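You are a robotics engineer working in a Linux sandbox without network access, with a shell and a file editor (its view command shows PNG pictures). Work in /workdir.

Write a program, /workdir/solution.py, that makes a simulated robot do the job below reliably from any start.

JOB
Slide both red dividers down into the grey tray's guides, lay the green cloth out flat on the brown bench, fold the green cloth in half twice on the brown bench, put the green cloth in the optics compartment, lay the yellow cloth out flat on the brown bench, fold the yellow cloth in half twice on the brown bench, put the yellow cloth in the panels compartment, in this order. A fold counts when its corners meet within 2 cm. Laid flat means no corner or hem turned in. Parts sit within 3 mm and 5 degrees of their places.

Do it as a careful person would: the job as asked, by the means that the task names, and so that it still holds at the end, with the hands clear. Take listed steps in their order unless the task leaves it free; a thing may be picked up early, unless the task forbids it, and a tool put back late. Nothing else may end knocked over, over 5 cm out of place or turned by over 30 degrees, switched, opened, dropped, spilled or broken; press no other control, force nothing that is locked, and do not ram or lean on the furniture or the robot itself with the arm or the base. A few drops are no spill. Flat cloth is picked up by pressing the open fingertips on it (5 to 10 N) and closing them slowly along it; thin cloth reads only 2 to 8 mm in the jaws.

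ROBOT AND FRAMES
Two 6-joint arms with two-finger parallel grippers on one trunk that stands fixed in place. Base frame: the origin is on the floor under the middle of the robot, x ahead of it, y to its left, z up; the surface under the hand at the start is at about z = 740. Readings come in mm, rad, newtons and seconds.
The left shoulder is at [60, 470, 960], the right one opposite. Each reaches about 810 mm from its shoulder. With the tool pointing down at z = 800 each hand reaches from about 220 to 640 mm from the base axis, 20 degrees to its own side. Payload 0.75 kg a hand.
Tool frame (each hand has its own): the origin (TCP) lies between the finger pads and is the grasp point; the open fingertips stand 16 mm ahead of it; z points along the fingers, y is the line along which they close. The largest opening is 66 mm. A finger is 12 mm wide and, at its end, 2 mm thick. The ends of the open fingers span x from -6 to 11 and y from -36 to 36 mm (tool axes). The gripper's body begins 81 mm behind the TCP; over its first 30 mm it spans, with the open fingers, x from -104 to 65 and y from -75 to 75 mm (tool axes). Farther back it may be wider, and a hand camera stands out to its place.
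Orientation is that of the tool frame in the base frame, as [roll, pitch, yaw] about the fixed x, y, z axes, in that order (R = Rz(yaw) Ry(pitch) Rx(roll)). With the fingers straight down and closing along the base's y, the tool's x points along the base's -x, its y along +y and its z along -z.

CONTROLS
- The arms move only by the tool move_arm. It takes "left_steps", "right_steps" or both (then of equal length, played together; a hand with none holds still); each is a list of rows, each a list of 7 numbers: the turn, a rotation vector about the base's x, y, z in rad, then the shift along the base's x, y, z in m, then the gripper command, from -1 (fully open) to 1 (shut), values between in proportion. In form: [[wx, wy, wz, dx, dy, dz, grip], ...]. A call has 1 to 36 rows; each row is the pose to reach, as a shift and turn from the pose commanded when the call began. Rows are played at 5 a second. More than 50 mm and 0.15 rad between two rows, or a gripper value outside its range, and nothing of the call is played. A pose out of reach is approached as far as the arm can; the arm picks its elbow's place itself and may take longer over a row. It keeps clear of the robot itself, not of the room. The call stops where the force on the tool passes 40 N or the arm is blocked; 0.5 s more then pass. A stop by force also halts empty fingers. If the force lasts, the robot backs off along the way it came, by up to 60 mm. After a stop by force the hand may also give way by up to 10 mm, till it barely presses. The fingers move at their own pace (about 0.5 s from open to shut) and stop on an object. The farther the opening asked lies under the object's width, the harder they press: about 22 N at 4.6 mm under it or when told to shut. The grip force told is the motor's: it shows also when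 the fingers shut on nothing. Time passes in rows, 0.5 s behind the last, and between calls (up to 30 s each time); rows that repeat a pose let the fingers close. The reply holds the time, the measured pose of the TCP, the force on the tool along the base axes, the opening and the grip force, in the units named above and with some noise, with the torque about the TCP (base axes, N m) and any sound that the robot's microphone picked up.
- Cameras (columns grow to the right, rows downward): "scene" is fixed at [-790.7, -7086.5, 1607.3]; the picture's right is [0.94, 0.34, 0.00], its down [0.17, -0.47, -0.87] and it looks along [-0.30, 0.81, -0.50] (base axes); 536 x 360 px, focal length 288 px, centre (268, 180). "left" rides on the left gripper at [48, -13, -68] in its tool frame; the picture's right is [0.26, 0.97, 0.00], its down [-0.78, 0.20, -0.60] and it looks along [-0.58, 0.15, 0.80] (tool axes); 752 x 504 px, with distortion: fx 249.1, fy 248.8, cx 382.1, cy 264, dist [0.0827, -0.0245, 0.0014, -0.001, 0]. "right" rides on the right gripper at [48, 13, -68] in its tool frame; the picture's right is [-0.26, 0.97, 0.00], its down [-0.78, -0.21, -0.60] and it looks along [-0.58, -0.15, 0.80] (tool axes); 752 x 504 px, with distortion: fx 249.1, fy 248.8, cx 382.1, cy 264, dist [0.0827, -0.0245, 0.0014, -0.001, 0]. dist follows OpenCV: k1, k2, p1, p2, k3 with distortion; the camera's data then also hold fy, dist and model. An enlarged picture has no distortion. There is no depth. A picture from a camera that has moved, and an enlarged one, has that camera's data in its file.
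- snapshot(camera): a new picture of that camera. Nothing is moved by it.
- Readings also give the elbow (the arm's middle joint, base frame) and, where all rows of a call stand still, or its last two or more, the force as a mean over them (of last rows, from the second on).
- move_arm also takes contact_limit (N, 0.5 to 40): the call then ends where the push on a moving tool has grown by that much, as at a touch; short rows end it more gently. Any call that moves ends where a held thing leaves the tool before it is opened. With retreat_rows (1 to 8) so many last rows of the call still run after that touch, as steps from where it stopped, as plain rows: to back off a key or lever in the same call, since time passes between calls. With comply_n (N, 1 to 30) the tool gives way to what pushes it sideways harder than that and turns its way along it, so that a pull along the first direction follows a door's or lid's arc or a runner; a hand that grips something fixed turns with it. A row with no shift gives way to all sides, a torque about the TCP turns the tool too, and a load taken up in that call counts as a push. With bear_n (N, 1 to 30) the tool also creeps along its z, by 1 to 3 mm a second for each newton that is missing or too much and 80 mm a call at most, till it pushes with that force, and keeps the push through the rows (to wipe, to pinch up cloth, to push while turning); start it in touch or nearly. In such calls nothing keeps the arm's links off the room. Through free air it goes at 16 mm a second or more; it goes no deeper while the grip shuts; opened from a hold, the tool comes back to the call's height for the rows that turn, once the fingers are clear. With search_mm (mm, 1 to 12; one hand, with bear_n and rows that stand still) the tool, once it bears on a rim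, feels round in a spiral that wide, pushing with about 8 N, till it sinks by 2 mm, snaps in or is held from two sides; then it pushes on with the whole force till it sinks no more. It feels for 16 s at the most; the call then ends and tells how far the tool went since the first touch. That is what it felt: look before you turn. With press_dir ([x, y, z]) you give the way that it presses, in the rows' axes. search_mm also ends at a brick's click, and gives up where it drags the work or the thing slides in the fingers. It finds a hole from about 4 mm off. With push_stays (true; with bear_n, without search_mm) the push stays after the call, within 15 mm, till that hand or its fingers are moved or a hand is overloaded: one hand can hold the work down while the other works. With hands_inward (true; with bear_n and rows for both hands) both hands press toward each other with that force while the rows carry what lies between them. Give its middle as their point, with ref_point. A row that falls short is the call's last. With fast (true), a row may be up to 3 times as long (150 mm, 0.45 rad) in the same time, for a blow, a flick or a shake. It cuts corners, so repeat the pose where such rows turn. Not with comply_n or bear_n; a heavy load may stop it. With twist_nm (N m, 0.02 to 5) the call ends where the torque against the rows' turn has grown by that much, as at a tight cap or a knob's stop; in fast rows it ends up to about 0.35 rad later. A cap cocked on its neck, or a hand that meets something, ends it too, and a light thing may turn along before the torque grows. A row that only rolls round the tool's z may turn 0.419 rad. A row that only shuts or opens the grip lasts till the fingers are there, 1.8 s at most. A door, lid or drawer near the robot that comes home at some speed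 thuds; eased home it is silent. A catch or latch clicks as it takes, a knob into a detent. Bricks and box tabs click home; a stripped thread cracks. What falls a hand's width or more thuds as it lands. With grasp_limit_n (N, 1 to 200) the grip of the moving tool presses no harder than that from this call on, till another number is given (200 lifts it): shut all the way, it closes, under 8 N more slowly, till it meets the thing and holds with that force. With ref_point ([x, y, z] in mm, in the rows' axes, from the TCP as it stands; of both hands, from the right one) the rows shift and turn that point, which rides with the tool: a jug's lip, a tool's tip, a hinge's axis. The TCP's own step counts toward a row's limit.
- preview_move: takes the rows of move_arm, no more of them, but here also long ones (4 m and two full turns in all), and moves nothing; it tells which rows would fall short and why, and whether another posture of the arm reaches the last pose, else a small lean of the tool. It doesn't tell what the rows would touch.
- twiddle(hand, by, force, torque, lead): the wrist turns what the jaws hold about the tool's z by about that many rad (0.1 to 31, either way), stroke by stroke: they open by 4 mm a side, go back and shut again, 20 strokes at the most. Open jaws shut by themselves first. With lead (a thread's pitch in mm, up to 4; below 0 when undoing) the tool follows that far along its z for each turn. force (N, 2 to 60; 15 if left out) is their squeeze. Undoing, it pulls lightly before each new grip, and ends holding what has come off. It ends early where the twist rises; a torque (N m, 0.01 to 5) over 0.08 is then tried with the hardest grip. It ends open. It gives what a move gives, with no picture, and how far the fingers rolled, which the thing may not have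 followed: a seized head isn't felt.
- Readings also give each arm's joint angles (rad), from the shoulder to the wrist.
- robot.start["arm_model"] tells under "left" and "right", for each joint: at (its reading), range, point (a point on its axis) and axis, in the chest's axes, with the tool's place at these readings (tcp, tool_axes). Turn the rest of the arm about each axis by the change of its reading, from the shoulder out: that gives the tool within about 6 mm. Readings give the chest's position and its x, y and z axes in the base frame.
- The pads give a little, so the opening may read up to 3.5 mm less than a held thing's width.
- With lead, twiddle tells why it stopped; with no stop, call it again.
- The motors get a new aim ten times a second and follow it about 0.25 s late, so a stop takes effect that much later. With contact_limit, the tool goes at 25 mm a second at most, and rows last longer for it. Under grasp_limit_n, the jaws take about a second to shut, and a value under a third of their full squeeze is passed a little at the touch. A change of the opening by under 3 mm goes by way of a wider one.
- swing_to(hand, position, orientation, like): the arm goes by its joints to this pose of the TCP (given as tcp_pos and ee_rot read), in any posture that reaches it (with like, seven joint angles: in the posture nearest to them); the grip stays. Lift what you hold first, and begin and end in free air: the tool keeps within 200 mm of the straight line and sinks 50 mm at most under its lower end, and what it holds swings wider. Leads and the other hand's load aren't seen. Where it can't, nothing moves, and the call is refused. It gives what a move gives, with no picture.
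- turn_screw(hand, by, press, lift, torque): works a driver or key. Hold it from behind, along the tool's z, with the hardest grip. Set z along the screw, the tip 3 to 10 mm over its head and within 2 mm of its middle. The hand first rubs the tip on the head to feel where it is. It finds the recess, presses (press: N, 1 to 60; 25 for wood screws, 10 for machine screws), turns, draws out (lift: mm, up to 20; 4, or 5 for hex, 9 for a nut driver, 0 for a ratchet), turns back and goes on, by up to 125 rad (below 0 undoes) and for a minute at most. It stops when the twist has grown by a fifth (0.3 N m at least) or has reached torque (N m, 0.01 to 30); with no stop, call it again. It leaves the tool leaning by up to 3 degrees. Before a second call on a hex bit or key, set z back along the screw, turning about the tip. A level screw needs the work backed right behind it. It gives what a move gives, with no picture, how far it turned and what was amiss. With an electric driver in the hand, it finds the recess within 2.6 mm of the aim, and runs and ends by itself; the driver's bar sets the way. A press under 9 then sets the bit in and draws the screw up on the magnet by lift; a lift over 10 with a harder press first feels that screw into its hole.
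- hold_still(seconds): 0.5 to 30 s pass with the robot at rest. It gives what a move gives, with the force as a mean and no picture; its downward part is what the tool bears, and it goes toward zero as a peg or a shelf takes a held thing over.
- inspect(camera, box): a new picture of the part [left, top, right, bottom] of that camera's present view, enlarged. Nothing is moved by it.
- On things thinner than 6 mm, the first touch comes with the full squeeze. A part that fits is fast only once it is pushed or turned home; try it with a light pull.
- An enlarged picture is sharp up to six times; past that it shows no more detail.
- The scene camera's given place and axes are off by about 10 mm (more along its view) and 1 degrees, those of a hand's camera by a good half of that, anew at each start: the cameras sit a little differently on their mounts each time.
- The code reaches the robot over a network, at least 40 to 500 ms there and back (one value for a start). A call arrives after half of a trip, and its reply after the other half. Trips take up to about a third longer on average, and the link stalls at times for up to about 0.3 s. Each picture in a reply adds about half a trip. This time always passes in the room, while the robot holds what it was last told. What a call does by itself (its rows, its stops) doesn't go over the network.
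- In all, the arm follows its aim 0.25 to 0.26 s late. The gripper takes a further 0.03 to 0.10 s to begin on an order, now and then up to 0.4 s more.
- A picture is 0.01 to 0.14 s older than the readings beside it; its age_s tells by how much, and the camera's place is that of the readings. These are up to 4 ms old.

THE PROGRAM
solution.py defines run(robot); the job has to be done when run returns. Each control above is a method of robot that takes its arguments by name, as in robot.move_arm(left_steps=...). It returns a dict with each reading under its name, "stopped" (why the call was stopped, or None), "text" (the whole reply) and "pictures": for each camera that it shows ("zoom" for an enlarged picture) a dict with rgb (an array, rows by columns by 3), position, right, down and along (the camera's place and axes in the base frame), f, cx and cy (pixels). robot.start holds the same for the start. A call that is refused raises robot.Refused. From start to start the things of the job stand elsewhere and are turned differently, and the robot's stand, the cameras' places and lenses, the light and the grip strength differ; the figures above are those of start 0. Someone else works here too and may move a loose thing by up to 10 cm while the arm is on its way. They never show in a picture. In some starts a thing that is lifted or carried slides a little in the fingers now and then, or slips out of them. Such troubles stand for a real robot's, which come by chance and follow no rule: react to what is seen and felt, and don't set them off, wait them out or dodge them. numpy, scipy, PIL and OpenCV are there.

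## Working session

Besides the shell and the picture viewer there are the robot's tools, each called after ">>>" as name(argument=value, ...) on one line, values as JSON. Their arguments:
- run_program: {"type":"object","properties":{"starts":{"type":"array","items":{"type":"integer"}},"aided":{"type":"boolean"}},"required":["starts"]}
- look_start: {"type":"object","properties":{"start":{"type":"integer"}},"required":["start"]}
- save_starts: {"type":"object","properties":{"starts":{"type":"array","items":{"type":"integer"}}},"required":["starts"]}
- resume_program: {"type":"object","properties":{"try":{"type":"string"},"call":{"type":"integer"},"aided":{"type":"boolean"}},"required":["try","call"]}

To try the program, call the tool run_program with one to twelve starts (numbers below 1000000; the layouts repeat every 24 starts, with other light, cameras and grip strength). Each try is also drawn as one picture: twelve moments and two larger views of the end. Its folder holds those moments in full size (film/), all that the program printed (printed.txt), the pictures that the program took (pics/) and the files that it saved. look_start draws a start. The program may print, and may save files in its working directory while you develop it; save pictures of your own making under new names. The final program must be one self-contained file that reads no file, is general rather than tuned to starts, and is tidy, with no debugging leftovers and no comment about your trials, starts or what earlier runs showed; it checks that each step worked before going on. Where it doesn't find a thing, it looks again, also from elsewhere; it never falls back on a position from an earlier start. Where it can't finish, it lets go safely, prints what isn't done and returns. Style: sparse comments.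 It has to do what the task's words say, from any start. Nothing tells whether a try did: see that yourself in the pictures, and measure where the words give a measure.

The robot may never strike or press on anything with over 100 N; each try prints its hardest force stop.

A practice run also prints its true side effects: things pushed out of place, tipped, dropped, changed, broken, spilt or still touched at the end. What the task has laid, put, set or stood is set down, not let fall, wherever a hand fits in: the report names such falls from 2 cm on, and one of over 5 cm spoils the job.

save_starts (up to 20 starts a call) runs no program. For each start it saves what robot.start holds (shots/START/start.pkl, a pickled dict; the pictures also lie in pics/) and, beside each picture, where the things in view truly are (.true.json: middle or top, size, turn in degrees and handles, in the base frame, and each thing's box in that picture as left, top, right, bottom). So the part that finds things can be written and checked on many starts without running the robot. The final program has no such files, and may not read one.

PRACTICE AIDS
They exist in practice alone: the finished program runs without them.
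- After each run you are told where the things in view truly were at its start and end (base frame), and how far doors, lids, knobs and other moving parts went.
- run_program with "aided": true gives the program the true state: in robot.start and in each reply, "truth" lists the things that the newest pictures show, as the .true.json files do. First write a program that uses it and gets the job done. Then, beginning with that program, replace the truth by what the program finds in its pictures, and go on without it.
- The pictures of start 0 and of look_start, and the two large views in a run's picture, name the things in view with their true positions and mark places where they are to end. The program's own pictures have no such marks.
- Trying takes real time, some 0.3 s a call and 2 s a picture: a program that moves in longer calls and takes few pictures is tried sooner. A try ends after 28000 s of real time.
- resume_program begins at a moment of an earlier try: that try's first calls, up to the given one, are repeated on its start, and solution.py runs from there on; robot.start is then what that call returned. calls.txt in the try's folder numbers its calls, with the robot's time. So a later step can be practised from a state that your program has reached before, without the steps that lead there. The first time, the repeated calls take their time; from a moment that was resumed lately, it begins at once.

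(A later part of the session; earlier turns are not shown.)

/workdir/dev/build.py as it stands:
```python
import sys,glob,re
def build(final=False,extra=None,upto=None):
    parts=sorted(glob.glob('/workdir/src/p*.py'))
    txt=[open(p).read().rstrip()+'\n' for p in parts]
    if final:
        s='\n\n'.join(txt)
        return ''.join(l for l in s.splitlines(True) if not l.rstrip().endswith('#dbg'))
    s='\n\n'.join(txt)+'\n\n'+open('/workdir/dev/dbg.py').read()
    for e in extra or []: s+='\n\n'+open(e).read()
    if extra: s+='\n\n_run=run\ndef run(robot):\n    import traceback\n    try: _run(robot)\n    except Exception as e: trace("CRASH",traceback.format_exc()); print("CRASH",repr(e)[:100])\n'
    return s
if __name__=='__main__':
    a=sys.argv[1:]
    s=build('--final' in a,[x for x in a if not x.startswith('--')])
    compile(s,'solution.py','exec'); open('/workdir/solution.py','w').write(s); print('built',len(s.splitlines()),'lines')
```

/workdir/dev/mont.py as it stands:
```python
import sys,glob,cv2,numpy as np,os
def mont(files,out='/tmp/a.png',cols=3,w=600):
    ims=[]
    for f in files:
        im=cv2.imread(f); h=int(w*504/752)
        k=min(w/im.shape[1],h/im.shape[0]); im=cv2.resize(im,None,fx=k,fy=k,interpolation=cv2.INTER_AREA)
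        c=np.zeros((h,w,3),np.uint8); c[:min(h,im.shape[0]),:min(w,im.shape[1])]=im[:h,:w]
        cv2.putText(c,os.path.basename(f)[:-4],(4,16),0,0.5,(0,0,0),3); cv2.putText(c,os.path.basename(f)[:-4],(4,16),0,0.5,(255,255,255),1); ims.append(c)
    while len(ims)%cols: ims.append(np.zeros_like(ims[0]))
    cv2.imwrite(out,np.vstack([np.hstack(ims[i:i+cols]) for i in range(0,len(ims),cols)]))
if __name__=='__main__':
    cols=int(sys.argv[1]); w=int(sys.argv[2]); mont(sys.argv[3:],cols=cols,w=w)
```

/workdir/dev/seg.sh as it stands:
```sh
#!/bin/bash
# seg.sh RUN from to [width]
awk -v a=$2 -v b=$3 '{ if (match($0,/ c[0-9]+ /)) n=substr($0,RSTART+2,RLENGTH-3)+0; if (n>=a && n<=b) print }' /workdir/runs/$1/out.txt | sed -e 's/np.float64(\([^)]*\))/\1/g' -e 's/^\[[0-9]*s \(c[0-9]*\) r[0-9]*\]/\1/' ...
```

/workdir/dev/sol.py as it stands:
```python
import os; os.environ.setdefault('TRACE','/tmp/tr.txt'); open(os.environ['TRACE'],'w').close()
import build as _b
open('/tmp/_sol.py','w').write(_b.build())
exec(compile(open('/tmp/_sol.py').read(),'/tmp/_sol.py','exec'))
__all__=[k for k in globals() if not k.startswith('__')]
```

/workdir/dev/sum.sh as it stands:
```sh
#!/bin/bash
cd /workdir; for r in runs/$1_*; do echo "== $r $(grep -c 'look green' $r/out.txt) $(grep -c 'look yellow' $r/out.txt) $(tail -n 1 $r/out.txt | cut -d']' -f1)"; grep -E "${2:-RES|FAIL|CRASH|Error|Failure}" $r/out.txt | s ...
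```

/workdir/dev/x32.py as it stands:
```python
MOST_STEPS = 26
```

```bash
cd /workdir; dev/sum.sh 098 'RES|FAIL|CRASH|folded\?' 150 | head -150; ls runs | tail -60 | tr '\n' ' '
```

```text
== runs/098_start30 11 28 [1734s c737 r2922
[469s c207] RES flat dt 10 z [13,2,1,8] open 0.99 top 13.0
[511s c227] folded? 1 [ 1.  4. -3.  4.] [2. 3. 4. 6.] 2.69
[511s c227] RES F1 L[9,-12,11] R[-3,2,7]
[554s c247] folded? 2 [ 3.  1.  0. -1.] [11.  1.  4.  2.] 4.71
[554s c247] RES F2 max 25 pairs [11. 12.] open 0.26 top 18.0
[615s c268] RES stow max 15 pairs [7. 8.] open 0.24 top 34.0 [14,7]
[615s c268] folded? 2 [  3.   9.  -1. -20.] [2. 7. 6. 1.] 6.38
[1411s c593] RES flat dt 13 z [12,1,4,1] open 0.98 top 12.0
[1456s c612] folded? 1 [-2.  4. -0. -2.] [ 2.  5.  5. 18.] 3.67
[1456s c612] RES undone 1 max 268 pairs [ 6. 12.] open 0.5 top 28.0 L[-2,-6,0] R[3,11,3]
[1564s c661] RES flat dt 14 z [2,9,1,12] open 0.98 top 12.0
[1604s c680] folded? 1 [ 1.  0. -2.  7.] [ 5.  4.  1. 15.] 2.15
[1604s c680] RES undone 1 max 263 pairs [ 5. 21.] open 0.51 top 18.0 L[-1,2,5] R[13,12,12]
[1734s c737] FAIL the yellow cloth doesn't stay folded < run
== runs/098_start32 0 0 [294s c162 r235
[75s c43] FAIL no divider can be taken
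[105s c60] FAIL no divider can be taken
[136s c77] FAIL no divider can be taken
[168s c94] FAIL no divider can be taken
[199s c111] FAIL no divider can be taken
[231s c128] FAIL no divider can be taken
[262s c145] FAIL no divider can be taken
[294s c162] FAIL the dividers aren't both in their guides < run
== runs/098_start33 22 2 [1298s c621 r1764
[92s c50] FAIL the tray isn't where it was
[151s c84] FAIL the tray isn't where it was
[442s c215] FAIL the hands can't lay the cloth together < spread lay drape pair_way
[541s c263] FAIL the right hand doesn't hold the cloth < spread lay check_hold
[610s c291] FAIL the hands can't lay the cloth together < spread lay drape pair_way
[655s c310] FAIL the hands can't lay the cloth together < spread lay drape pair_way
[858s c387] FAIL the hands can't lay the cloth together < spread lay drape pair_way
[1024s c457] FAIL the hands can't lay the cloth together < spread lay drape pair_way
[1047s c470] FAIL the green cloth is out of reach < spread lift_by_tip
[1060s c477] FAIL the green cloth is out of reach < spread lift_by_tip
[1073s c484] FAIL the green cloth is out of reach < spread lift_by_tip
[1086s c491] FAIL the green cloth is out of reach < spread lift_by_tip
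[1100s c498] FAIL the green cloth is out of reach < spread lift_by_tip
[1201s c559] FAIL the green cloth isn't in sight < look
[1294s c620] FAIL the green cloth isn't in sight < look
[1298s c621] FAIL the green cloth isn't in sight < run look
== runs/098_start37 27 2 [1316s c588 r2243
[558s c262] RES flat dt 9 z [1,2,9,1] open 0.98 top 11.0
[601s c281] folded? 1 [ 0. -0.  5. -1.] [5. 4. 7. 1.] 5.89
[601s c281] RES F1 L[3,4,1] R[-24,-4,5]
[645s c302] folded? 2 [-2. -0.  6.  3.] [7. 2. 7. 6.] 1.59
[645s c302] RES F2 max 39 pairs [ 5. 12.] open 0.26 top 41.0
[707s c321] RES stow max 35 pairs [4. 7.] open 0.23 top 58.0 [13,8]
[707s c321] folded? 2 [  1.  21.  -9. -29.] [ 3.  7. 15.  4.] 7.6
[875s c388] FAIL the left hand doesn't hold the cloth < spread lay check_hold
[1140s c513] RES flat dt 18 z [8,3,1,12] open 0.99 top 12.0
[1187s c535] RES undone 1 max 160 pairs [16. 31.] open 0.23 top 30.0 L[53,1,138] R[69,5,144]
[1316s c588] FAIL the green cloth doesn't stay folded < run
== runs/098_start40 26 2 [952s c530 r1293
[244s c139] FAIL the left hand doesn't hold the cloth < spread lay take check_hold
[952s c530] FAIL the green cloth doesn't stay folded < run
== runs/098_start46 26 2 [954s c475 r1191
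[773s c389] RES flat dt 7 z [1,1,12,1] open 0.99 top 12.0
[808s c406] folded? 1 [ 0.  1. -2. -0.] [3. 7. 5. 5.] 1.82
[808s c406] RES F1 L[1,-2,7] R[1,-4,0]
[839s c422] FAIL the way is out of the left arm's reach < second_fold release move
[848s c427] RES undone 2 max 209 pairs [33. 58.] open 0.38 top 36.0 L[-19,-55,2] R[-45,-109,18]
[954s c475] FAIL the green cloth doesn't stay folded < run
064_start12 064_start2 064_start3 064_start9 065_start12 066_start1 067_start3 068_start12 069_start1 070_start3 071_start1 072_start1 073_start1 074_start1 075_start1 076_start1 077_start1 078_start1 079_start1 080_start1 081_start12 082_start3 083_start12 084_start12 085_start12 086_start3 087_start1 088_start3 089_start1 090_start0 090_start11 090_start2 090_start4 090_start5 090_start7 091_start3 092_start3 093_start3 094_start3 095_start12 096_start12 097_start12 098_start30 098_start32 098_start33 098_start37 098_start40 098_start46 099_start24 099_start28 099_start29 099_start32 099_start33 099_start34 099_start38 099_start41 099_start42 099_start45 099_start46 099_start47 
```

```bash
cd /workdir/dev; python build.py x32.py >/dev/null; ls; cat t21.py | head -40
```

```text
__pycache__
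bodygap.py
build.py
cl.sh
crop.py
dbg.py
ex0.py
f2.sh
folds.pkl
grips.py
grips2.py
laystat.py
lib0.py
mont.py
old_f2.py
old_p8.py
old_p9.py
picof.py
poses.pkl
queue.txt
r3_fold.py
rec.py
res.sh
results.txt
seg.sh
sheets.py
show.sh
sol.py
src_064
src_090
src_097
src_098
sum.sh
t1.py
t10.py
t11.py
t12.py
t13.py
t14.py
t15.py
t16.py
t17.py
t18.py
t19.py
t2.py
t20.py
t21.py
t22.py
t23.py
t24.py
t25.py
t26.py
t27.py
t3.py
t4.py
t5.py
t6.py
t7.py
t8.py
t9.py
vis0.py
x1.py
x10.py
x11.py
x12.py
x13.py
x14.py
x15.py
x16.py
x17.py
x18.py
x19.py
x2.py
x20.py
x21.py
x22.py
x23.py
x24.py
x25.py
x26.py
x27.py
x28.py
x29.py
x3.py
x30.py
x31.py
x32.py
x33.py
x34.py
x35.py
x36.py
x37.py
x38.py
x4.py
x5.py
x6.py
x7.py
x8.py
x9.py
import sol, rec, glob, re, pickle, numpy as np, os, cv2
from sol import *
G=vars(sol); data=[]
for d in sorted(glob.glob('/workdir/runs/*/out.txt')):
    run=d.split('/')[-2]
    if int(run[:3])<50: continue
    L=open(d).read().splitlines(); want=[]
    for i,l in enumerate(L[:-1]):
        m=re.search(r' c(\d+) .*look (\w+) area ([\d.]+)',l)
        if not m or 'truth [[' not in L[i+1]: continue
        t=np.array(eval(re.search(r'(\[\[.*\]\])',L[i+1]).group(1)),float); D=np.sort(norm(t[:,None]-t)[np.triu_indices(4,1)]); a=float(m.group(3))
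        if 0.42<a<0.6 and D[1]<70 and D[2]>190: want.append((1,int(m.group(1)),m.group(2),t))
        elif 0.2<a<0.31 and D[-1]<110 and D[0]<20: want.append((2,int(m.group(1)),m.group(2),t))
    if not want: continue
    V=[r for r in rec.load(run) if r[0]=='view']
    P=sorted([p for p in glob.glob(f'/workdir/runs/{run}/pics/*.png') if not os.path.basename(p).startswith('000') and 'scene' not in os.path.basename(p)],key=lambda p:int(os.path.basename(p).split('_')[0]))
    if len(P)<len(V): print(run,'pics?'); continue
    P=P[-len(V):]; S=rec.start(int(run.split('start')[1]))
    for kind,n,colour,t in want:
        views=[]
        for r,p in zip(V,P):
            if r[1] in (n-1,n):
                v=View.__new__(View); a=Arm(r[3],S); a.mount=r[4]['mount']; v.known_masks=None; v.arm=a; v.file=p
                for k,x in r[4].items(): setattr(v,k,x)
                v.rgb=cv2.imread(p)[...,::-1].copy(); views.append(v); meta=r
        if len(views)!=2: continue
        try: sh=Sheet(views,colour,Box([0,-2000,0],np.eye(3),[1,1,1]),t[:,:2].mean(0),reach=300)
        except Failure: continue
        data.append(dict(kind=kind,run=run,n=n,colour=colour,t=t,outline=sh.outline,cover=sh.cover,views=[(v.file,v.K,v.dist,v.p,v.R) for v in views]))
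pickle.dump(data,open('/workdir/dev/folds.pkl','wb')); print(len(data),sum(d['kind']==1 for d in data))
```

```bash
cd /workdir/dev; cat t25.py; cat sol.py; python t25.py | cut -c1-200 | tail -40
```

```text
import glob,re,numpy as np
for d in sorted(glob.glob('/workdir/runs/*/out.txt')):
    run=d.split('/')[-2]
    if int(run[:3])<79: continue
    L=open(d).read().splitlines()
    def T(l): return np.array(eval(re.search(r'(\[\[.*\]\])',l).group(1)),float)
    for i,l in enumerate(L):
        if '] turned' not in l: continue
        try:
            drawn=next(x for x in L[i::-1] if '] drawn' in x); f1=next((x for x in L[i::-1] if '   truth' in x)); fin=next(x for x in L[i:] if '   truth' in x)
        except StopIteration: continue
        a,b,c,e=T(f1),T(drawn),T(l),T(fin); o=np.argsort(-a[:,1]); l1,l2=sorted(o[:2],key=lambda k:a[k,2]); r4,r3=sorted(o[2:],key=lambda k:a[k,2])
        ref=b[[l1,l2]].mean(0)*[1,1,0]; ref[1]=b[[l1,l2],1].max()
        s=lambda p:str(np.rint(p).astype(int).tolist()).replace(', ',',')
        print(f"{run:12s} F1 L{s(a[l2]-a[l1]):12s} R{s(a[r3]-a[r4]):12s} | drawn {s(b[[l1,l2]]-ref):24s} | turned {s(c[[r3,r4]]-ref):26s} | end {s(e[[l1,l2,r3,r4]]-ref)} max {np.linalg.norm(e[:,None]-e,axis=-1).max():.0f}")
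import os; os.environ.setdefault('TRACE','/tmp/tr.txt'); open(os.environ['TRACE'],'w').close()
import build as _b
open('/tmp/_sol.py','w').write(_b.build())
exec(compile(open('/tmp/_sol.py').read(),'/tmp/_sol.py','exec'))
__all__=[k for k in globals() if not k.startswith('__')]
080_start1   F1 L[-4,1,5]     R[5,6,8]      | drawn [[2,-2,2],[-2,0,6]]      | turned [[10,7,27],[12,-10,35]]    | end [[0,7,1],[-2,10,4],[6,14,6],[8,7,24]] max 24
081_start12  F1 L[-3,-3,0]    R[0,7,4]      | drawn [[2,0,1],[-2,-4,1]]      | turned [[4,12,16],[6,6,15]]       | end [[0,10,1],[-2,6,1],[-2,14,1],[0,8,3]] max 8
082_start3   F1 L[0,10,2]     R[4,20,7]     | drawn [[0,-10,5],[0,0,7]]      | turned [[4,15,11],[-3,2,17]]      | end [[1,-8,2],[1,3,1],[-4,15,1],[-6,10,5]] max 24
087_start1   F1 L[-1,11,4]    R[1,12,8]     | drawn [[1,-8,1],[-1,0,5]]      | turned [[2,6,12],[17,7,30]]       | end [[-1,-5,1],[-2,4,4],[-3,5,5],[7,3,22]] max 24
088_start3   F1 L[0,4,1]      R[3,13,5]     | drawn [[0,-3,5],[0,0,7]]       | turned [[8,6,5],[2,-12,11]]       | end [[-2,2,2],[-2,6,3],[2,6,4],[-2,-9,7]] max 16
089_start1   F1 L[6,-1,6]     R[6,5,8]      | drawn [[2,0,5],[-2,-15,7]]     | turned [[18,4,6],[-68,-129,-9]]   | end [[4,8,3],[2,0,4],[16,7,4],[-68,-127,-9]] max 158
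089_start1   F1 L[-2,-6,1]    R[0,-3,1]     | drawn [[0,0,7],[0,-6,8]]       | turned [[2,6,24],[4,3,20]]        | end [[-8,19,2],[-8,15,3],[-6,24,7],[-10,15,5]] max 10
090_start11  F1 L[9,5,3]      R[-2,-5,0]    | drawn [[-4,-5,1],[4,0,4]]      | turned [[7,-9,34],[11,-5,33]]     | end [[-4,-1,1],[3,7,2],[-1,9,7],[3,12,7]] max 16
090_start11  F1 L[1,2,2]      R[1,4,7]      | drawn [[0,-2,1],[0,0,2]]       | turned [[16,15,6],[16,4,22]]      | end [[2,-3,1],[4,1,1],[6,16,1],[20,7,8]] max 22
090_start4   F1 L[0,3,2]      R[3,1,4]      | drawn [[0,-1,1],[0,0,2]]       | turned [[10,7,1],[70,-42,23]]     | end [[4,1,1],[4,-1,3],[10,6,1],[72,-54,14]] max 88
090_start4   F1 L[3,1,2]      R[-4,9,1]     | drawn [[-2,-1,1],[2,0,3]]      | turned [[71,-41,2],[-4,6,2]]      | end [[-1,1,1],[2,2,1],[73,-43,2],[-8,0,2]] max 92
090_start7   F1 L[2,-3,2]     R[-1,-1,3]    | drawn [[-1,0,3],[1,-5,4]]      | turned [[8,16,19],[3,-6,12]]      | end [[6,12,1],[7,8,2],[9,20,5],[2,-3,8]] max 24
096_start12  F1 L[-1,-3,0]    R[-1,7,1]     | drawn [[1,0,1],[-1,-4,1]]      | turned [[6,-2,30],[3,-16,19]]     | end [[1,-3,1],[-1,-6,1],[-5,2,1],[0,-3,3]] max 9
097_start12  F1 L[-1,-3,0]    R[-1,7,1]     | drawn [[0,0,1],[0,-3,1]]       | turned [[12,3,31],[10,-13,25]]    | end [[-2,3,1],[-2,-2,1],[-4,8,2],[0,-1,3]] max 10
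098_start30  F1 L[9,-12,11]   R[-3,2,7]     | drawn [[-4,0,2],[4,-13,13]]    | turned [[4,9,16],[6,-6,37]]       | end [[-4,0,2],[0,-10,8],[-4,14,1],[-2,11,11]] max 25
098_start37  F1 L[3,4,1]      R[-24,-4,5]   | drawn [[-2,-5,5],[2,0,5]]      | turned [[10,-4,43],[36,-19,41]]   | end [[-2,-5,3],[0,0,3],[8,5,12],[38,-7,8]] max 39
098_start46  F1 L[1,-2,7]     R[1,-4,0]     | drawn [[9,0,1],[-9,-54,2]]     | turned [[-9,-79,84],[-62,-193,17]] | end [[10,-2,1],[-9,-57,3],[-10,-90,7],[-55,-199,25]] max 209
```

```bash
cd /workdir/dev; sed -i 's/for sol.THR,sol.RAD in .*/for sol.THR,sol.RAD in ((.025,4),):/' t27.py; python t27.py | cut -c1-120
```

```text
1   8 081_start12   29 2 [0,7,4]      [-2,-6]    6
1   8 090_start11  642 2 [1,4,7]      [-2,-6]    6
1   9 089_start1    35 1 [6,-1,6]     [-6,2]     7
1   9 064_start9   259 1 [8,-1,3]     [-5,1]     5
1   9 069_start1    22 1 [5,3,7]      [-5,-2]    6
1   9 091_start3    30 2 [5,0,8]      [-6,1]     6
1  10 090_start4   402 2 [-4,9,1]     [4,-13]   13
1  10 082_start3    22 1 [0,10,2]     [0,0]      1
1  10 064_start3   346 2 [-9,3,4]     [-1,0]     1
1  10 068_start12   29 2 [1,10,3]     [-2,-8]    8
1  11 064_start3   630 1 [10,-3,2]    [-9,2]     9
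1  11 090_start11  488 1 [9,5,3]      [-9,-2]    9
1  11 064_start3   510 1 [-4,0,10]    [-8,1]     8
1  11 090_start7   536 1 [2,-8,7]     [-3,9]     9
1  11 079_start1    22 1 [5,6,8]      [0,0]      0
1  11 080_start1    22 2 [5,6,8]      [-5,-6]    7
1  11 089_start1    35 2 [6,5,8]      [-5,-3]    6
1  11 069_start1    22 2 [4,7,8]      [-6,-6]    8
1  12 090_start7   784 1 [-2,11,3]    [0,0]      0
1  12 087_start1    22 1 [-1,11,4]    [0,0]      0
1  12 098_start30  612 2 [3,11,3]     [-3,-10]  10
1  12 090_start7   644 1 [0,-10,7]    [0,9]      9
1  12 070_start3    29 1 [-5,-11,2]   [0,0]      0
1  13 064_start12  238 1 [-6,5,11]    [-2,-3]    4
1  14 079_start1    22 2 [4,11,8]     [-4,-10]  11
1  14 088_start3    40 2 [3,13,5]     [-5,-10]  11
1  14 087_start1    22 2 [1,12,8]     [0,-11]   11
1  16 064_start9   259 2 [13,0,9]     [-13,0]   13
1  17 064_start3   191 1 [15,4,6]     [-28,-20] 35
1  17 064_start3   630 2 [14,-3,9]    [-12,0]   12
1  17 064_start9   413 1 [17,1,3]     [-16,1]   16
1  18 064_start1   238 1 [-8,0,16]    [-9,-2]    9
1  18 066_start1    20 2 [4,15,9]     [-4,-14]  15
1  19 098_start30  227 1 [9,-12,11]   [-11,12]  16
1  19 064_start3   510 2 [16,7,8]     [-16,6]   17
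1  20 070_start3    29 2 [1,18,8]     [-3,-16]  17
1  20 091_start3    30 1 [-19,-5,5]   [1,0]      1
1  21 098_start30  680 2 [13,12,12]   [-3,-16]  16
1  22 082_start3    22 2 [4,20,7]     [-6,-18]  19
1  24 090_start2   222 2 [15,-19,0]   [1,-4]     4
1  25 098_start37  281 2 [-24,-4,5]   [0,0]      0
1  26 066_start1    20 1 [-20,-15,6]  [1,0]      1
1  26 073_start1    36 2 [4,25,7]     [-5,-22]  23
1  28 064_start1   238 2 [27,-6,1]    [2,0]      2
1  28 090_start7   784 2 [-12,24,8]   [7,-18]   19
1  37 064_start9   413 2 [21,6,30]    [0,-1]     1
1  44 098_start37  567 2 [5,42,13]    [-12,-31] 33
1  50 064_start12  238 2 [-50,5,3]    [0,0]      0
1  63 073_start1    36 1 [-50,-39,3]  [0,-1]     1
1  67 090_start2   222 1 [-54,-39,8]  [0,1]      1
1  69 098_start37  567 1 [-58,-37,6]  [-55,-36] 66
2   8 081_start12   51 1 [1,-6,2]     [0,6]      6
2   9 096_start12   27 1 [5,-5,2]     [-6,0]     6
2  10 089_start1   187 1 [2,5,5]      [3,9]      9
2  10 097_start12   28 1 [2,1,2]      [-2,11]   11
2  16 088_start3    62 1 [1,-11,5]    [-1,17]   17
2  16 090_start11  515 1 [3,10,6]     [4,5]      7
2  17 064_start3   370 1 [10,-6,12]   [-13,7]   15
2  20 064_start3   654 1 [3,0,11]     [-4,4]     6
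2  22 090_start11  670 1 [18,10,7]    [-13,25]  28
2  24 082_start3    49 1 [-2,-5,4]    [1,9]      9
2  24 087_start1    43 1 [8,8,21]     [-11,8]   14
2  24 090_start7   408 1 [-4,-15,7]   [6,24]    24
2  24 080_start1    42 1 [8,0,23]     [-10,10]  14
2  25 098_start30  247 1 [2,-3,10]    [-3,5]     6
2  35 098_start37  324 1 [1,-4,8]     [-6,-3]    7
2  39 098_start37  302 1 [7,5,9]      [-35,9]   36
2  43 066_start1    37 1 [-17,37,8]   [0,0]      0
2  86 064_start3   218 1 [59,-51,11]  [-49,16]  52
2  88 090_start4   275 1 [62,-60,13]  [-4,65]   65
2  92 090_start4   429 1 [74,-44,1]   [0,1]      1
96
```

```bash
cd /workdir; dev/seg.sh 098_start46 385 430 200; echo; dev/seg.sh 098_start37 510 570 200
```

```text
c389 look green area 1.019 sure 1.00 sides [266. 267. 260. 261.] gaps [4.5 7.  6.1 7.8] [[543,184],[277,169],[293,-97],[552,-77]]
c389    truth [[293,-94,1],[280,164,1],[536,179,12],[552,-70,1]] 0.99 12.0
c389 RES flat dt 7 z [1,1,12,1] open 0.99 top 12.0
c389 skew 1.31
c391 motion [-0.38  2.14] -0.12 0.42 60
c392 motion [ 0.01 -1.94] 0.14 0.46 57
c395 closed [([-0.6,0.0,3.5],2.4),([1.7,0.6,3.4],1.9)]
c396 took [('l',2.4,-87,0.3),('r',1.6,92,0.3)]
c397 took l[410,166,18]w2.4 r[424,-75,15]w1.6 [[314,-94,1],[297,165,1],[517,182,9],[534,-73,1]] 0.87 32.0
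c399 hanging l[418,163,137]w2.4 r[416,-77,133]w1.6 [[429,-87,19],[425,171,21],[435,174,23],[428,-76,24]] 0.12 150.0
c399 pair_way 0 0.3
c401 laid l[390,222,14]w2.4 r[389,-12,17]w1.9 [[300,-36,4],[282,220,8],[280,222,1],[298,-31,4]] 0.47 25.0
c406 look green area 0.503 sure 1.00 sides [131. 263. 129. 262.] gaps [3.1 6.9 5.1 5.1] [[407,235],[276,225],[297,-37],[426,-26]]
c406    truth [[299,-36,4],[282,220,8],[281,222,1],[298,-32,4]] 0.51 14.0
c406 folded? 1 [ 0.  1. -2. -0.] [3. 7. 5. 5.] 1.82
c406 RES F1 L[1,-2,7] R[1,-4,0]
c408 motion [-0.47 -1.57] 0.16 0.41 60
c412 closed [([-3.0,-5.0,4.3],1.9)]
c413 took [('l',1.9,-176,0.2)]
c414 took l[346,-2,15]w1.9 [[313,-26,6],[282,220,8],[281,222,1],[305,-16,10]] 0.48 27.0
c416 drawn l[358,-114,112]w1.9 [[312,-123,101],[308,85,2],[326,139,1],[261,-101,14]] 0.48 125.0
c417 motion [  25.37 -101.65] -11.16 3.5 69
c418 TEXT left hand out of reach,approached as far as the arm can: row 14 (row 14: joint 6 at its end (1 is at the shoulder); short by 14.0 mm and 0.087 rad)
c419 TEXT left hand out of reach,approached as far as the arm can: row 1 (row 1: joint 6 at its end (1 is at the shoulder); short by 33.0 mm and 0.035 rad)
c420 turned l[345,43,102]w1.9 [[308,60,84],[308,82,2],[327,137,1],[255,-54,17]] 0.37 110.0
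c422 FAIL the way is out of the left arm's reach < second_fold release move
c427 look green area 0.385 sure 1.00 sides [134. 257. 175. 138.] gaps [10.3  7.8 24.   0.3] [[451,103],[323,141],[253,-106],[410,-29]]
c427    truth [[307,49,7],[308,82,3],[327,137,1],[262,-60,25]] 0.38 36.0
c427 RES undone 2 max 209 pairs [33. 58.] open 0.38 top 36.0 L[-19,-55,2] R[-45,-109,18]
c427 pair 0.09 [([347.0,103.0],44,0.29),([295.0,-61.0],44,0.24)]

c513 look green area 1.009 sure 1.00 sides [260. 266. 261. 260.] gaps [8.1 4.5 7.3 2.4] [[548,131],[288,151],[273,-114],[534,-129]]
c513    truth [[533,-131,8],[547,120,3],[289,150,1],[278,-111,12]] 0.99 12.0
c513 RES flat dt 18 z [8,3,1,12] open 0.99 top 12.0
c513 skew -0.69
c515 motion [-0.24  1.39] -0.49 0.43 58
c516 motion [ 0.25 -1.28] 0.1 0.4 60
c520 closed [([0.1,-2.8,2.7],1.9),([-1.7,0.8,3.4],8.7)]
c521 took [('l',1.9,-93,0.3),('r',1.9,86,0.3)]
c522 took l[417,128,17]w1.9 r[403,-110,18]w1.9 [[506,-134,6],[529,121,3],[307,149,1],[294,-112,12]] 0.85 30.0
c524 hanging l[409,130,136]w1.9 r[410,-110,135]w1.9 [[418,-132,42],[406,125,22],[406,140,19],[387,-118,29]] 0.15 150.0
c524 pair_way 0 1
c525 STOP stopped in row 16 (right hand): the held thing left the tool; the commanded pose is now the measured one
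c527 laid l[395,219,16]w1.9 r[395,-13,22]w0.0 [[222,218,-94],[288,259,1],[300,266,1],[202,211,-86]] 0.34 30.0
c535 look green area 0.260 sure 0.64 sides [133. 148. 144. 121.] gaps [ 4.7 18.8  4.  11.1] [[312,266],[180,281],[222,139],[365,156]]
c535    truth [[242,270,-137],[282,265,9],[295,271,1],[213,260,-135]] 0.23 30.0
c535 RES undone 1 max 160 pairs [16. 31.] open 0.23 top 30.0 L[53,1,138] R[69,5,144]
c539 closed [([-1.4,-4.0,3.1],1.5)]
c540 took [('l',1.1,-15,0.3)]
c543 hang 307.52 [307,146,83,275]
c549 look green area 0.294 sure 1.00 sides [118. 205.  97. 247.] gaps [11.1 56.5 19.5  6.2] [[417,258],[304,223],[335,20],[432,12]]
c549    truth [[422,26,1],[430,131,1],[435,199,4],[366,55,0]] 0.3 35.0
c549 pair 0.33 [([403.0,43.0],44,0.42),([397.0,255.0],38,0.28)]
c553 STOP stopped in row 7 (left hand): the held thing left the tool; the commanded pose is now the measured one
c554 closed [([-1.0,1.0,1.7],1.9),([-1.0,4.7,5.8],2.7)]
c555 took [('l',1.9,-108,0.3),('r',2.7,96,0.45)]
c556 took l[398,255,19]w1.9 r[403,39,15]w2.7 [[428,23,8],[431,127,1],[435,204,5],[372,45,0]] 0.27 47.0
c557 lifted 1 [   1. -110.   95.] 216.21 1.9 2.7
c560 stretch 233.27 231.1 1.9 2.7
c560 pair_way 0 1
c562 laid 1.0 l[506,113,19]w1.9 r[504,-116,19]w2.7 [[436,-171,1],[389,86,7],[448,123,1],[436,-132,13]] 0.43 46.0
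c567 look green area 0.546 sure 1.00 sides [160. 273. 124. 268.] gaps [11.9 14.4 15.   0.4] [[544,116],[386,93],[415,-178],[536,-152]]
c567    truth [[428,-175,1],[388,81,7],[446,118,1],[433,-133,14]] 0.53 24.0
c567 pair 0.78 [([422.0,56.0],44,0.82),([451.0,-142.0],44,0.43)]
```

```bash
cd /workdir; for r in runs/0[6-9]*; do grep -B4 -E '\] drawn' $r/out.txt | grep -E 'took \[|drawn' | sed -e 's/np.float64(\([^)]*\))/\1/g' -e 's/, /,/g' | cut -d']' -f2- | cut -c1-110 | paste - - | sed "s|^|${r#runs/} |"; done | tail -32
```

```text
064_start1  took [('r',1.6,-3,0.1)]	 drawn [  -7.61 -109.74] r[309,-176,44]w1.6 [[251,-190,18],[251,-170,1],[290,83,5],[267,69,13]] 0.5 45.0
064_start3  took [('r',1.8,8,0.12)]	 drawn [  17.79 -118.67] r[378,-208,42]w1.8 [[315,-233,42],[344,-219,9],[270,17,8],[284,21,12]] 0.48 52.0
064_start3  took [('r',2.0,4,0.12)]	 drawn [  6.49 -89.77] r[368,-204,43]w2.0 [[311,-219,28],[299,-214,26],[297,37,3],[296,37,2]] 0.47 49.0
064_start3  took [('r',1.4,-4,0.12)]	 drawn [  -9.29 -109.61] r[330,-204,44]w1.4 [[237,-186,1],[285,-198,40],[275,39,12],[299,57,8]] 0.49 55.0
064_start3  took [('r',2.0,2,0.12)]	 drawn [  4.3  -99.91] r[357,-201,44]w2.0 [[292,35,1],[296,-219,26],[301,-213,43],[301,32,3]] 0.49 57.0
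064_start9  took [('r',1.6,-3,0.12)]	 drawn [ -5.67 -89.82] r[347,-210,42]w1.6 [[301,44,6],[290,-212,21],[257,-187,-20],[300,57,1]] 0.51 47.0
064_start9  took [('r',1.6,-10,0.12)]	 drawn [-15.66 -88.63] r[305,-190,44]w1.6 [[270,-142,-76],[297,92,1],[292,68,6],[259,-172,33]] 0.47 44.0
071_start1  took [('r',1.8,45,0.3)]	 drawn [  0.03 -50.  ] r[283,-173,41]w1.8 [[276,-182,48],[287,-171,55],[261,68,8],[257,64,1]] 0.46 58.0
080_start1  took [('l',1.8,-3,0.12)]	 drawn l[306,-62,111]w1.8 [[255,-79,105],[255,-54,111],[248,144,6],[251,142,2]] 0.4 113.0
081_start12  took [('l',2.1,-179,0.12)]	 drawn l[315,-65,114]w2.1 [[254,-65,108],[255,-68,118],[245,127,1],[242,123,1]] 0.38 123.0
082_start3  took [('l',1.8,0,0.18)]	 drawn l[319,-51,112]w1.8 [[256,-65,113],[261,-62,112],[247,146,7],[247,136,5]] 0.41 124.0
087_start1  took [('l',1.8,0,0.13)]	 drawn l[319,-100,114]w1.8 [[271,-132,101],[261,-94,112],[246,95,5],[248,87,1]] 0.4 120.0
088_start3  took [('l',2.0,0,0.13)]	 drawn l[319,-110,112]w2.0 [[258,-124,100],[262,-101,102],[259,84,7],[258,81,5]] 0.39 129.0
089_start1  took [('l',2.1,-1,0.13)]	 drawn l[319,-112,116]w1.4 [[226,-136,-4],[265,-110,103],[269,99,7],[272,114,5]] 0.48 117.0
089_start1  took [('l',2.3,0,0.13)]	 drawn l[326,-105,117]w2.3 [[265,-116,115],[266,-114,111],[273,84,7],[272,78,8]] 0.39 131.0
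090_start11  took [('l',2.3,0,0.13)]	 drawn l[317,-108,116]w2.3 [[262,-118,119],[272,-86,123],[265,88,4],[257,83,1]] 0.39 127.0
090_start11  took [('l',2.0,1,0.13)]	 drawn l[329,-109,113]w2.0 [[268,-115,100],[271,86,1],[272,88,2],[282,-72,107]] 0.39 129.0
090_start4  took [('l',1.9,1,0.13)]	 drawn l[333,-99,113]w1.9 [[277,-93,97],[276,-117,100],[280,95,1],[279,96,2]] 0.38 126.0
090_start4  took [('l',1.8,4,0.13)]	 drawn l[349,-98,113]w1.6 [[286,-110,105],[270,95,1],[274,96,3],[284,-107,97]] 0.38 124.0
090_start7  took [('l',1.9,1,0.13)]	 drawn l[326,-102,112]w1.9 [[262,-115,105],[272,89,4],[270,94,3],[266,-122,97]] 0.4 126.0
090_start7  took [('l',1.5,0,0.13)]	 drawn l[316,-105,114]w1.5 [[289,136,1],[216,-115,1],[255,-102,108],[277,99,8]] 0.47 122.0
090_start7  took [('l',1.5,-1,0.13)]	 drawn l[315,-106,114]w1.5 [[295,138,6],[224,-113,2],[254,-108,103],[279,96,10]] 0.46 124.0
095_start12  took [('l',2.1,0,0.13)]	 drawn l[318,-111,114]w2.1 [[283,-111,111],[288,-99,121],[262,81,1],[261,78,1]] 0.41 122.0
096_start12  took [('l',2.1,0,0.13)]	 drawn l[319,-112,113]w2.1 [[284,-115,109],[291,-100,119],[262,82,1],[260,78,1]] 0.41 121.0
097_start12  took [('l',2.1,0,0.2)]	 drawn l[332,-116,119]w2.1 [[286,-115,104],[284,-115,125],[274,70,1],[273,67,1]] 0.39 128.0
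098_start30  took [('l',1.8,-4,0.13)]	 drawn l[318,-100,114]w1.8 [[268,-89,122],[272,-103,124],[276,94,2],[285,81,13]] 0.38 129.0
098_start37  took [('l',2.3,179,0.13)]	 drawn l[330,-114,117]w1.9 [[281,79,5],[309,-112,114],[280,-104,117],[278,74,5]] 0.39 125.0
098_start46  took [('l',1.9,-176,0.2)]	 drawn l[358,-114,112]w1.9 [[312,-123,101],[308,85,2],[326,139,1],[261,-101,14]] 0.48 125.0
```

```bash
cd /workdir; dev/seg.sh 098_start40 100 530 170 | grep -E 'look|truth|pair |laid|stretch' | cut -c1-150 | head -120
```

```text
c102 look green area 0.241 sure 1.00 sides [134. 151. 117. 128.] gaps [ 9.5 21.2  6.   1.4] [[416,551],[301,482],[370,348],[455,429]]
c102    truth [[402,414,1],[367,353,3],[390,444,53],[419,544,2]] 0.27 54.0
c118 look green area 0.310 sure 1.00 sides [156. 166.  95. 253.] gaps [80.8 11.4  5.5  0.6] [[538,210],[382,205],[326,49],[405,-5]]
c118    truth [[419,-13,13],[467,112,8],[435,232,46],[406,86,1]] 0.33 48.0
c118 pair 0.45 [([412.0,26.0],44,0.91),([449.0,216.0],38,0.5)]
c146 look green area 0.302 sure 1.00 sides [140. 208.  96. 183.] gaps [26.2 26.8 17.9  2.3] [[506,151],[399,242],[329,46],[411,-6]]
c146    truth [[415,-20,12],[472,111,13],[418,225,3],[409,86,1]] 0.31 40.0
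c146 pair 0.37 [([420.0,21.0],44,1.0),([429.0,186.0],44,0.5)]
c161 stretch 242.97 241.34 2.4 2.4
c163 laid 1.0 l[537,139,15]w2.4 r[535,-101,12]w2.4 [[511,-123,7],[482,72,7],[502,193,40],[462,72,28]] 0.24 47.0
c168 look green area 0.288 sure 1.00 sides [ 90. 189. 174. 306.] gaps [ 2.3 36.2  2.2 16.1] [[575,182],[490,212],[467,24],[559,-124]]
c168    truth [[532,-116,1],[482,82,6],[526,207,1],[468,84,28]] 0.29 39.0
c168 pair 0.23 [([547.0,-101.0],38,0.8),([553.0,177.0],44,0.5)]
c182 stretch 327.97 326.0 2.4 2.0
c184 laid 1.0 l[533,222,13]w2.4 r[532,-99,12]w2.0 [[518,-114,8],[432,86,8],[514,251,18],[427,73,13]] 0.33 34.0
c189 look green area 0.401 sure 1.00 sides [147. 159. 185. 346.] gaps [11.1 71.6  3.3  1.4] [[565,252],[426,204],[447,46],[567,-94]]
c189    truth [[568,-100,2],[429,89,6],[531,258,2],[426,76,11]] 0.39 23.0
c189 pair 0.34 [([469.0,81.0],44,0.56),([569.0,-82.0],38,0.64)]
c200 stretch 187.57 185.35 1.6 1.6
c202 laid 1.0 l[514,93,11]w1.6 r[516,-89,15]w1.6 [[504,-93,14],[491,118,25],[295,79,10],[304,-113,9]] 0.74 32.0
c207 look green area 0.843 sure 1.00 sides [258. 227. 263. 216.] gaps [ 4.3 12.5  3.4  3.3] [[546,105],[288,114],[302,-112],[565,-110]]
c207    truth [[553,-114,14],[507,115,35],[295,79,10],[304,-113,9]] 0.82 35.0
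c207 pair 1.91 [([318.0,-103.0],32.0,1.0),([550.0,-95.0],32.0,1.0)]
c221 stretch 233.11 231.22 1.2 1.6
c225 laid -1.0 l[320,117,7]w1.2 r[323,-111,10]w1.6 [[323,-101,11],[557,-134,1],[567,130,7],[321,127,6]] 0.94 18.0
c230 look green area 0.981 sure 1.00 sides [262. 257. 256. 265.] gaps [ 0.7  9.8 18.2  4.1] [[566,130],[304,129],[305,-128],[561,-134]]
c230    truth [[322,-113,4],[557,-134,1],[565,130,7],[309,120,1]] 0.96 15.0
c238 look green area 0.994 sure 1.00 sides [261. 261. 259. 263.] gaps [ 0.6  5.4 20.8  3.4] [[565,128],[304,131],[300,-130],[559,-135]]
c238    truth [[321,-114,6],[557,-134,1],[565,128,7],[305,128,1]] 0.97 16.0
c246 look green area 0.989 sure 1.00 sides [262. 259. 257. 264.] gaps [ 0.8  5.5 19.1  4.3] [[566,127],[304,130],[300,-129],[557,-136]]
c246    truth [[319,-114,5],[553,-136,1],[566,127,7],[304,127,1]] 0.97 15.0
c246 pair 2.22 [([546.0,-121.0],32.0,1.0),([559.0,110.0],32.0,1.0)]
c261 laid -1.0 l[319,117,9]w1.2 r[321,-110,10]w1.6 [[524,-124,9],[321,-123,13],[320,122,8],[566,116,8]] 0.91 15.0
c266 look green area 0.994 sure 1.00 sides [263. 265. 260. 259.] gaps [ 3.8  5.9  9.5 21.5] [[569,119],[307,135],[295,-129],[555,-140]]
c266    truth [[523,-125,9],[295,-122,8],[305,131,2],[566,116,8]] 0.97 15.0
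c279 look green area 0.962 sure 1.00 sides [260. 262. 253. 251.] gaps [ 2.8  8.3  4.  14.6] [[569,109],[310,134],[302,-128],[555,-142]]
c279    truth [[531,-128,8],[300,-124,8],[309,128,2],[568,105,8]] 0.94 14.0
c288 look green area 0.993 sure 1.00 sides [262. 266. 257. 256.] gaps [ 3.4  5.9  4.  15.4] [[573,111],[312,133],[295,-133],[552,-145]]
c288    truth [[526,-131,6],[292,-127,8],[310,128,2],[571,107,8]] 0.96 14.0
c296 look green area 0.958 sure 1.00 sides [260. 260. 251. 251.] gaps [ 3.3  7.1  3.  11.3] [[581,93],[323,125],[306,-135],[556,-156]]
c296    truth [[536,-142,7],[304,-131,9],[321,119,3],[579,89,8]] 0.94 13.0
c296 pair 0.96 [([330.0,104.0],32.0,1.0),([315.0,-118.0],32.0,1.0)]
c309 laid 1.0 l[538,112,13]w1.6 r[538,-114,15]w1.6 [[320,-114,4],[536,-125,24],[537,131,21],[291,126,1]] 0.95 29.0
c314 look green area 0.996 sure 0.81 sides [269. 257. 261. 260.] gaps [ 3.4  8.1 22.9  1.2] [[552,134],[283,126],[292,-131],[553,-126]]
c314    truth [[319,-114,4],[554,-125,6],[552,131,4],[291,126,1]] 0.98 14.0
c322 look green area 0.982 sure 0.89 sides [264. 254. 258. 262.] gaps [ 3.7  5.8 23.   1.5] [[552,135],[289,126],[295,-129],[553,-127]]
c322    truth [[319,-112,5],[554,-126,6],[552,132,4],[293,125,1]] 0.96 15.0
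c330 look green area 0.969 sure 0.87 sides [265. 250. 250. 264.] gaps [ 5.4  6.2 13.4  0.8] [[549,134],[285,117],[297,-132],[547,-129]]
c330    truth [[313,-119,6],[549,-129,5],[549,129,4],[289,116,0]] 0.94 15.0
c330 pair 0.89 [([543.0,-116.0],32.0,1.0),([541.0,116.0],32.0,1.0)]
c361 laid -1.0 l[322,113,11]w2.0 r[326,-112,6]w1.6 [[546,-91,8],[326,-119,20],[322,113,20],[549,148,8]] 0.89 28.0
c366 look green area 0.972 sure 1.00 sides [258. 257. 263. 255.] gaps [ 3.9  6.5  5.6 20.7] [[551,152],[294,130],[317,-126],[579,-101]]
c366    truth [[546,-91,8],[314,-120,15],[293,121,1],[549,148,8]] 0.95 15.0
c379 look green area 0.971 sure 1.00 sides [259. 262. 255. 254.] gaps [ 4.8  5.5  2.7 14.9] [[551,152],[293,129],[327,-131],[581,-101]]
c379    truth [[553,-91,4],[324,-126,12],[290,125,1],[551,146,8]] 0.95 14.0
c388 look green area 0.994 sure 1.00 sides [262. 265. 259. 256.] gaps [ 4.3  4.   2.1 15.6] [[555,153],[294,129],[324,-135],[581,-101]]
c388    truth [[553,-92,4],[321,-132,5],[291,126,1],[553,149,8]] 0.97 14.0
c396 look green area 0.988 sure 1.00 sides [263. 266. 258. 253.] gaps [ 4.8  4.8  2.  15.3] [[555,153],[294,129],[325,-135],[580,-99]]
c396    truth [[552,-89,4],[321,-132,5],[291,126,1],[553,148,8]] 0.96 14.0
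c396 pair 1.92 [([542.0,142.0],32.0,1.0),([306.0,119.0],32.0,1.0)]
c409 stretch 227.79 225.27 2.0 1.6
c411 laid 1.0 l[540,112,14]w2.0 r[534,-112,12]w1.6 [[332,95,7],[323,-141,1],[534,-116,8],[539,117,19]] 0.83 31.0
c416 look green area 0.854 sure 1.00 sides [229. 262. 225. 257.] gaps [ 3.8 23.2  4.5  2.8] [[555,129],[326,123],[324,-139],[549,-129]]
c416    truth [[341,101,7],[325,-135,1],[531,-128,11],[529,115,12]] 0.85 21.0
c416 pair 1.21 [([538.0,-113.0],32.0,1.0),([546.0,113.0],32.0,1.0)]
c429 stretch 230.29 231.43 1.6 2.4
c431 laid 1.0 l[540,117,15]w1.6 r[538,-114,15]w2.0 [[344,106,7],[328,-129,1],[536,-129,20],[539,115,22]] 0.82 36.0
c436 look green area 0.843 sure 1.00 sides [227. 258. 224. 255.] gaps [ 5.5 25.5  4.5  3.3] [[552,130],[326,128],[326,-131],[551,-125]]
c436    truth [[344,106,7],[328,-129,1],[536,-135,9],[529,118,12]] 0.84 24.0
c436 pair 0.66 [([545.0,-120.0],38,0.8),([543.0,112.0],38,0.69)]
c447 stretch 230.78 229.08 1.6 1.6
c449 laid 1.0 l[533,129,14]w1.6 r[532,-98,8]w1.6 [[340,126,7],[311,-109,1],[511,-107,20],[525,133,29]] 0.8 29.0
c454 look green area 0.827 sure 1.00 sides [224. 257. 222. 253.] gaps [ 1.3 25.2  3.9  0.6] [[548,133],[325,145],[313,-112],[535,-120]]
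c454    truth [[342,122,6],[314,-110,1],[514,-121,17],[523,132,12]] 0.82 23.0
c454 pair 2.09 [([330.0,-104.0],32.0,1.0),([526.0,-112.0],32.0,1.0)]
c467 stretch 188.5 185.79 1.6 1.6
c471 laid -1.0 l[320,94,11]w1.6 r[325,-88,8]w1.6 [[496,137,8],[321,100,8],[324,-77,27],[547,-37,12]] 0.74 30.0
c476 look green area 0.802 sure 0.81 sides [251. 211. 250. 228.] gaps [21.9  9.3  0.5  2.8] [[517,155],[270,109],[298,-100],[546,-72]]
c476    truth [[496,134,7],[285,97,-1],[283,-74,9],[537,-42,12]] 0.78 19.0
c476 pair 0.45 [([531.0,-50.0],38,0.5),([307.0,-88.0],38,0.6)]
c485 stretch 226.4 224.0 2.0 1.2
c487 laid 1.0 l[532,121,13]w2.0 r[530,-98,16]w1.2 [[320,-96,8],[328,123,9],[527,126,43],[528,-96,12]] 0.8 43.0
c492 look green area 0.879 sure 1.00 sides [238. 260. 257. 235.] gaps [ 2.8 14.4 27.1 10.5] [[547,129],[309,135],[300,-125],[556,-106]]
c492    truth [[322,-95,8],[328,123,9],[554,136,29],[553,-101,9]] 0.87 29.0
c492 pair 1.91 [([546.0,-82.0],32.0,1.0),([541.0,119.0],32.0,1.0)]
c506 stretch 209.06 206.76 2.0 2.0
c510 laid -1.0 l[325,101,6]w1.6 r[327,-102,5]w2.0 [[531,-93,7],[518,128,1],[327,123,11],[327,-114,4]] 0.8 19.0
c515 look green area 0.839 sure 1.00 sides [217. 257. 236. 255.] gaps [14.4  2.7  7.7 19.4] [[527,140],[311,117],[319,-140],[554,-114]]
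c515    truth [[530,-93,7],[515,129,1],[335,125,20],[339,-123,8]] 0.81 20.0
c515 pair 0.81 [([333.0,-122.0],38,0.8),([322.0,104.0],38,0.8)]
c526 stretch 236.84 233.42 1.6 1.6
c528 laid 1.0 l[531,133,16]w1.6 r[529,-98,10]w1.6 [[316,-49,7],[367,166,10],[536,131,28],[527,-101,10]] 0.86 39.0
```

```bash
cd /workdir; cat dev/sheets.py dev/crop.py; ls runs/098_start40/*.jpg | tail -22 | tr '\n' ' '; python dev/mont.py 5 300 $(ls runs/098_start40/d_*sheet.jpg | tail -20)
```

```text
import sys,glob,cv2,numpy as np,re
# sheets.py cols size run[:from:to] ...
cols,size=int(sys.argv[1]),int(sys.argv[2]); tiles=[]
for a in sys.argv[3:]:
    r,*k=a.split(':'); fs=sorted(glob.glob(f'/workdir/runs/{r}/d_*sheet.jpg'))[slice(*[int(x) if x else None for x in k]) if k else slice(None)]
    log=open(f'/workdir/runs/{r}/out.txt').read().splitlines()
    for f in fs:
        n=int(re.search(r'd_(\d+)',f).group(1)); im=cv2.resize(cv2.imread(f),(size,size),interpolation=cv2.INTER_AREA)
        i=next((i for i,l in enumerate(log) if f' c{n} ' in l and 'look' in l),None); tag=''
        if i is not None:
            m=re.search(r'area (\S+)',log[i]); tag=m.group(1)[1:4] if m else ''
            for l in log[i+1:]:
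                if '] look' in l: break
                if '] pair' in l: tag+=' '+'/'.join(x for x in re.findall(r'\], ([\d]+)[.\d]*,',l))
                if '] hang' in l: tag+=' D'
                if 'FAIL' in l: tag+=' X'
        for c,w in (((0,0,0),3),((255,255,255),1)): cv2.putText(im,f'{n} {tag}',(2,12),0,0.42,c,w,cv2.LINE_AA)
        tiles.append(im)
    while len(tiles)%cols: tiles.append(np.zeros((size,size,3),np.uint8))
cv2.imwrite('/tmp/a.png',np.vstack([np.hstack(tiles[i:i+cols]) for i in range(0,len(tiles),cols)]))
# crop.py RUN radius_mm n:x,y ...  crops of view n and n-1 round a bench point
import sys,pickle,glob,cv2,numpy as np
run=sys.argv[1]; rad=float(sys.argv[2]); views={}; k=0
f=open(f'/workdir/runs/{run}/rec.pkl','rb')
while True:
    try: r=pickle.load(f)
    except EOFError: break
    if r[0]=='view': views[r[1]]=(k,r); k+=1
pics=sorted(glob.glob(f'/workdir/runs/{run}/pics/*.png'))
import re
byn={int(re.match(r'(\d+)',p.split('/')[-1]).group(1)):p for p in pics}
tiles=[]
for a in sys.argv[3:]:
    n,xy=a.split(':'); n=int(n); xy=np.array(eval(xy),float)
    for m in (n-1,n):
        if m not in views: continue
        k,r=views[m]; d=r[4]; im=cv2.imread(pics[len(pics)-len(views)+k])
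        P=(np.r_[xy,745]-d['p'])@d['R']; px=d['K']@(P/P[2]); s=rad*d['K'][0,0]/P[2]
        M=np.array([[s/150,0,px[0]-s],[0,s/150,px[1]-s]])
        t=cv2.warpAffine(im,M,(300,300),flags=cv2.INTER_CUBIC|cv2.WARP_INVERSE_MAP); cv2.putText(t,f'{m}{r[3][0]}',(2,12),0,0.45,(255,255,255),1); tiles.append(t)
while len(tiles)%6: tiles.append(np.zeros((300,300,3),np.uint8))
cv2.imwrite('/tmp/a.png',np.vstack([np.hstack(tiles[i:i+6]) for i in range(0,len(tiles),6)]))
runs/098_start40/d_0189_sheet.jpg runs/098_start40/d_0207_sheet.jpg runs/098_start40/d_0230_sheet.jpg runs/098_start40/d_0238_sheet.jpg runs/098_start40/d_0246_sheet.jpg runs/098_start40/d_0266_sheet.jpg runs/098_start40/d_0279_sheet.jpg runs/098_start40/d_0288_sheet.jpg runs/098_start40/d_0296_sheet.jpg runs/098_start40/d_0314_sheet.jpg runs/098_start40/d_0322_sheet.jpg runs/098_start40/d_0330_sheet.jpg runs/098_start40/d_0366_sheet.jpg runs/098_start40/d_0379_sheet.jpg runs/098_start40/d_0388_sheet.jpg runs/098_start40/d_0396_sheet.jpg runs/098_start40/d_0416_sheet.jpg runs/098_start40/d_0436_sheet.jpg runs/098_start40/d_0454_sheet.jpg runs/098_start40/d_0476_sheet.jpg runs/098_start40/d_0492_sheet.jpg runs/098_start40/d_0515_sheet.jpg 
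```

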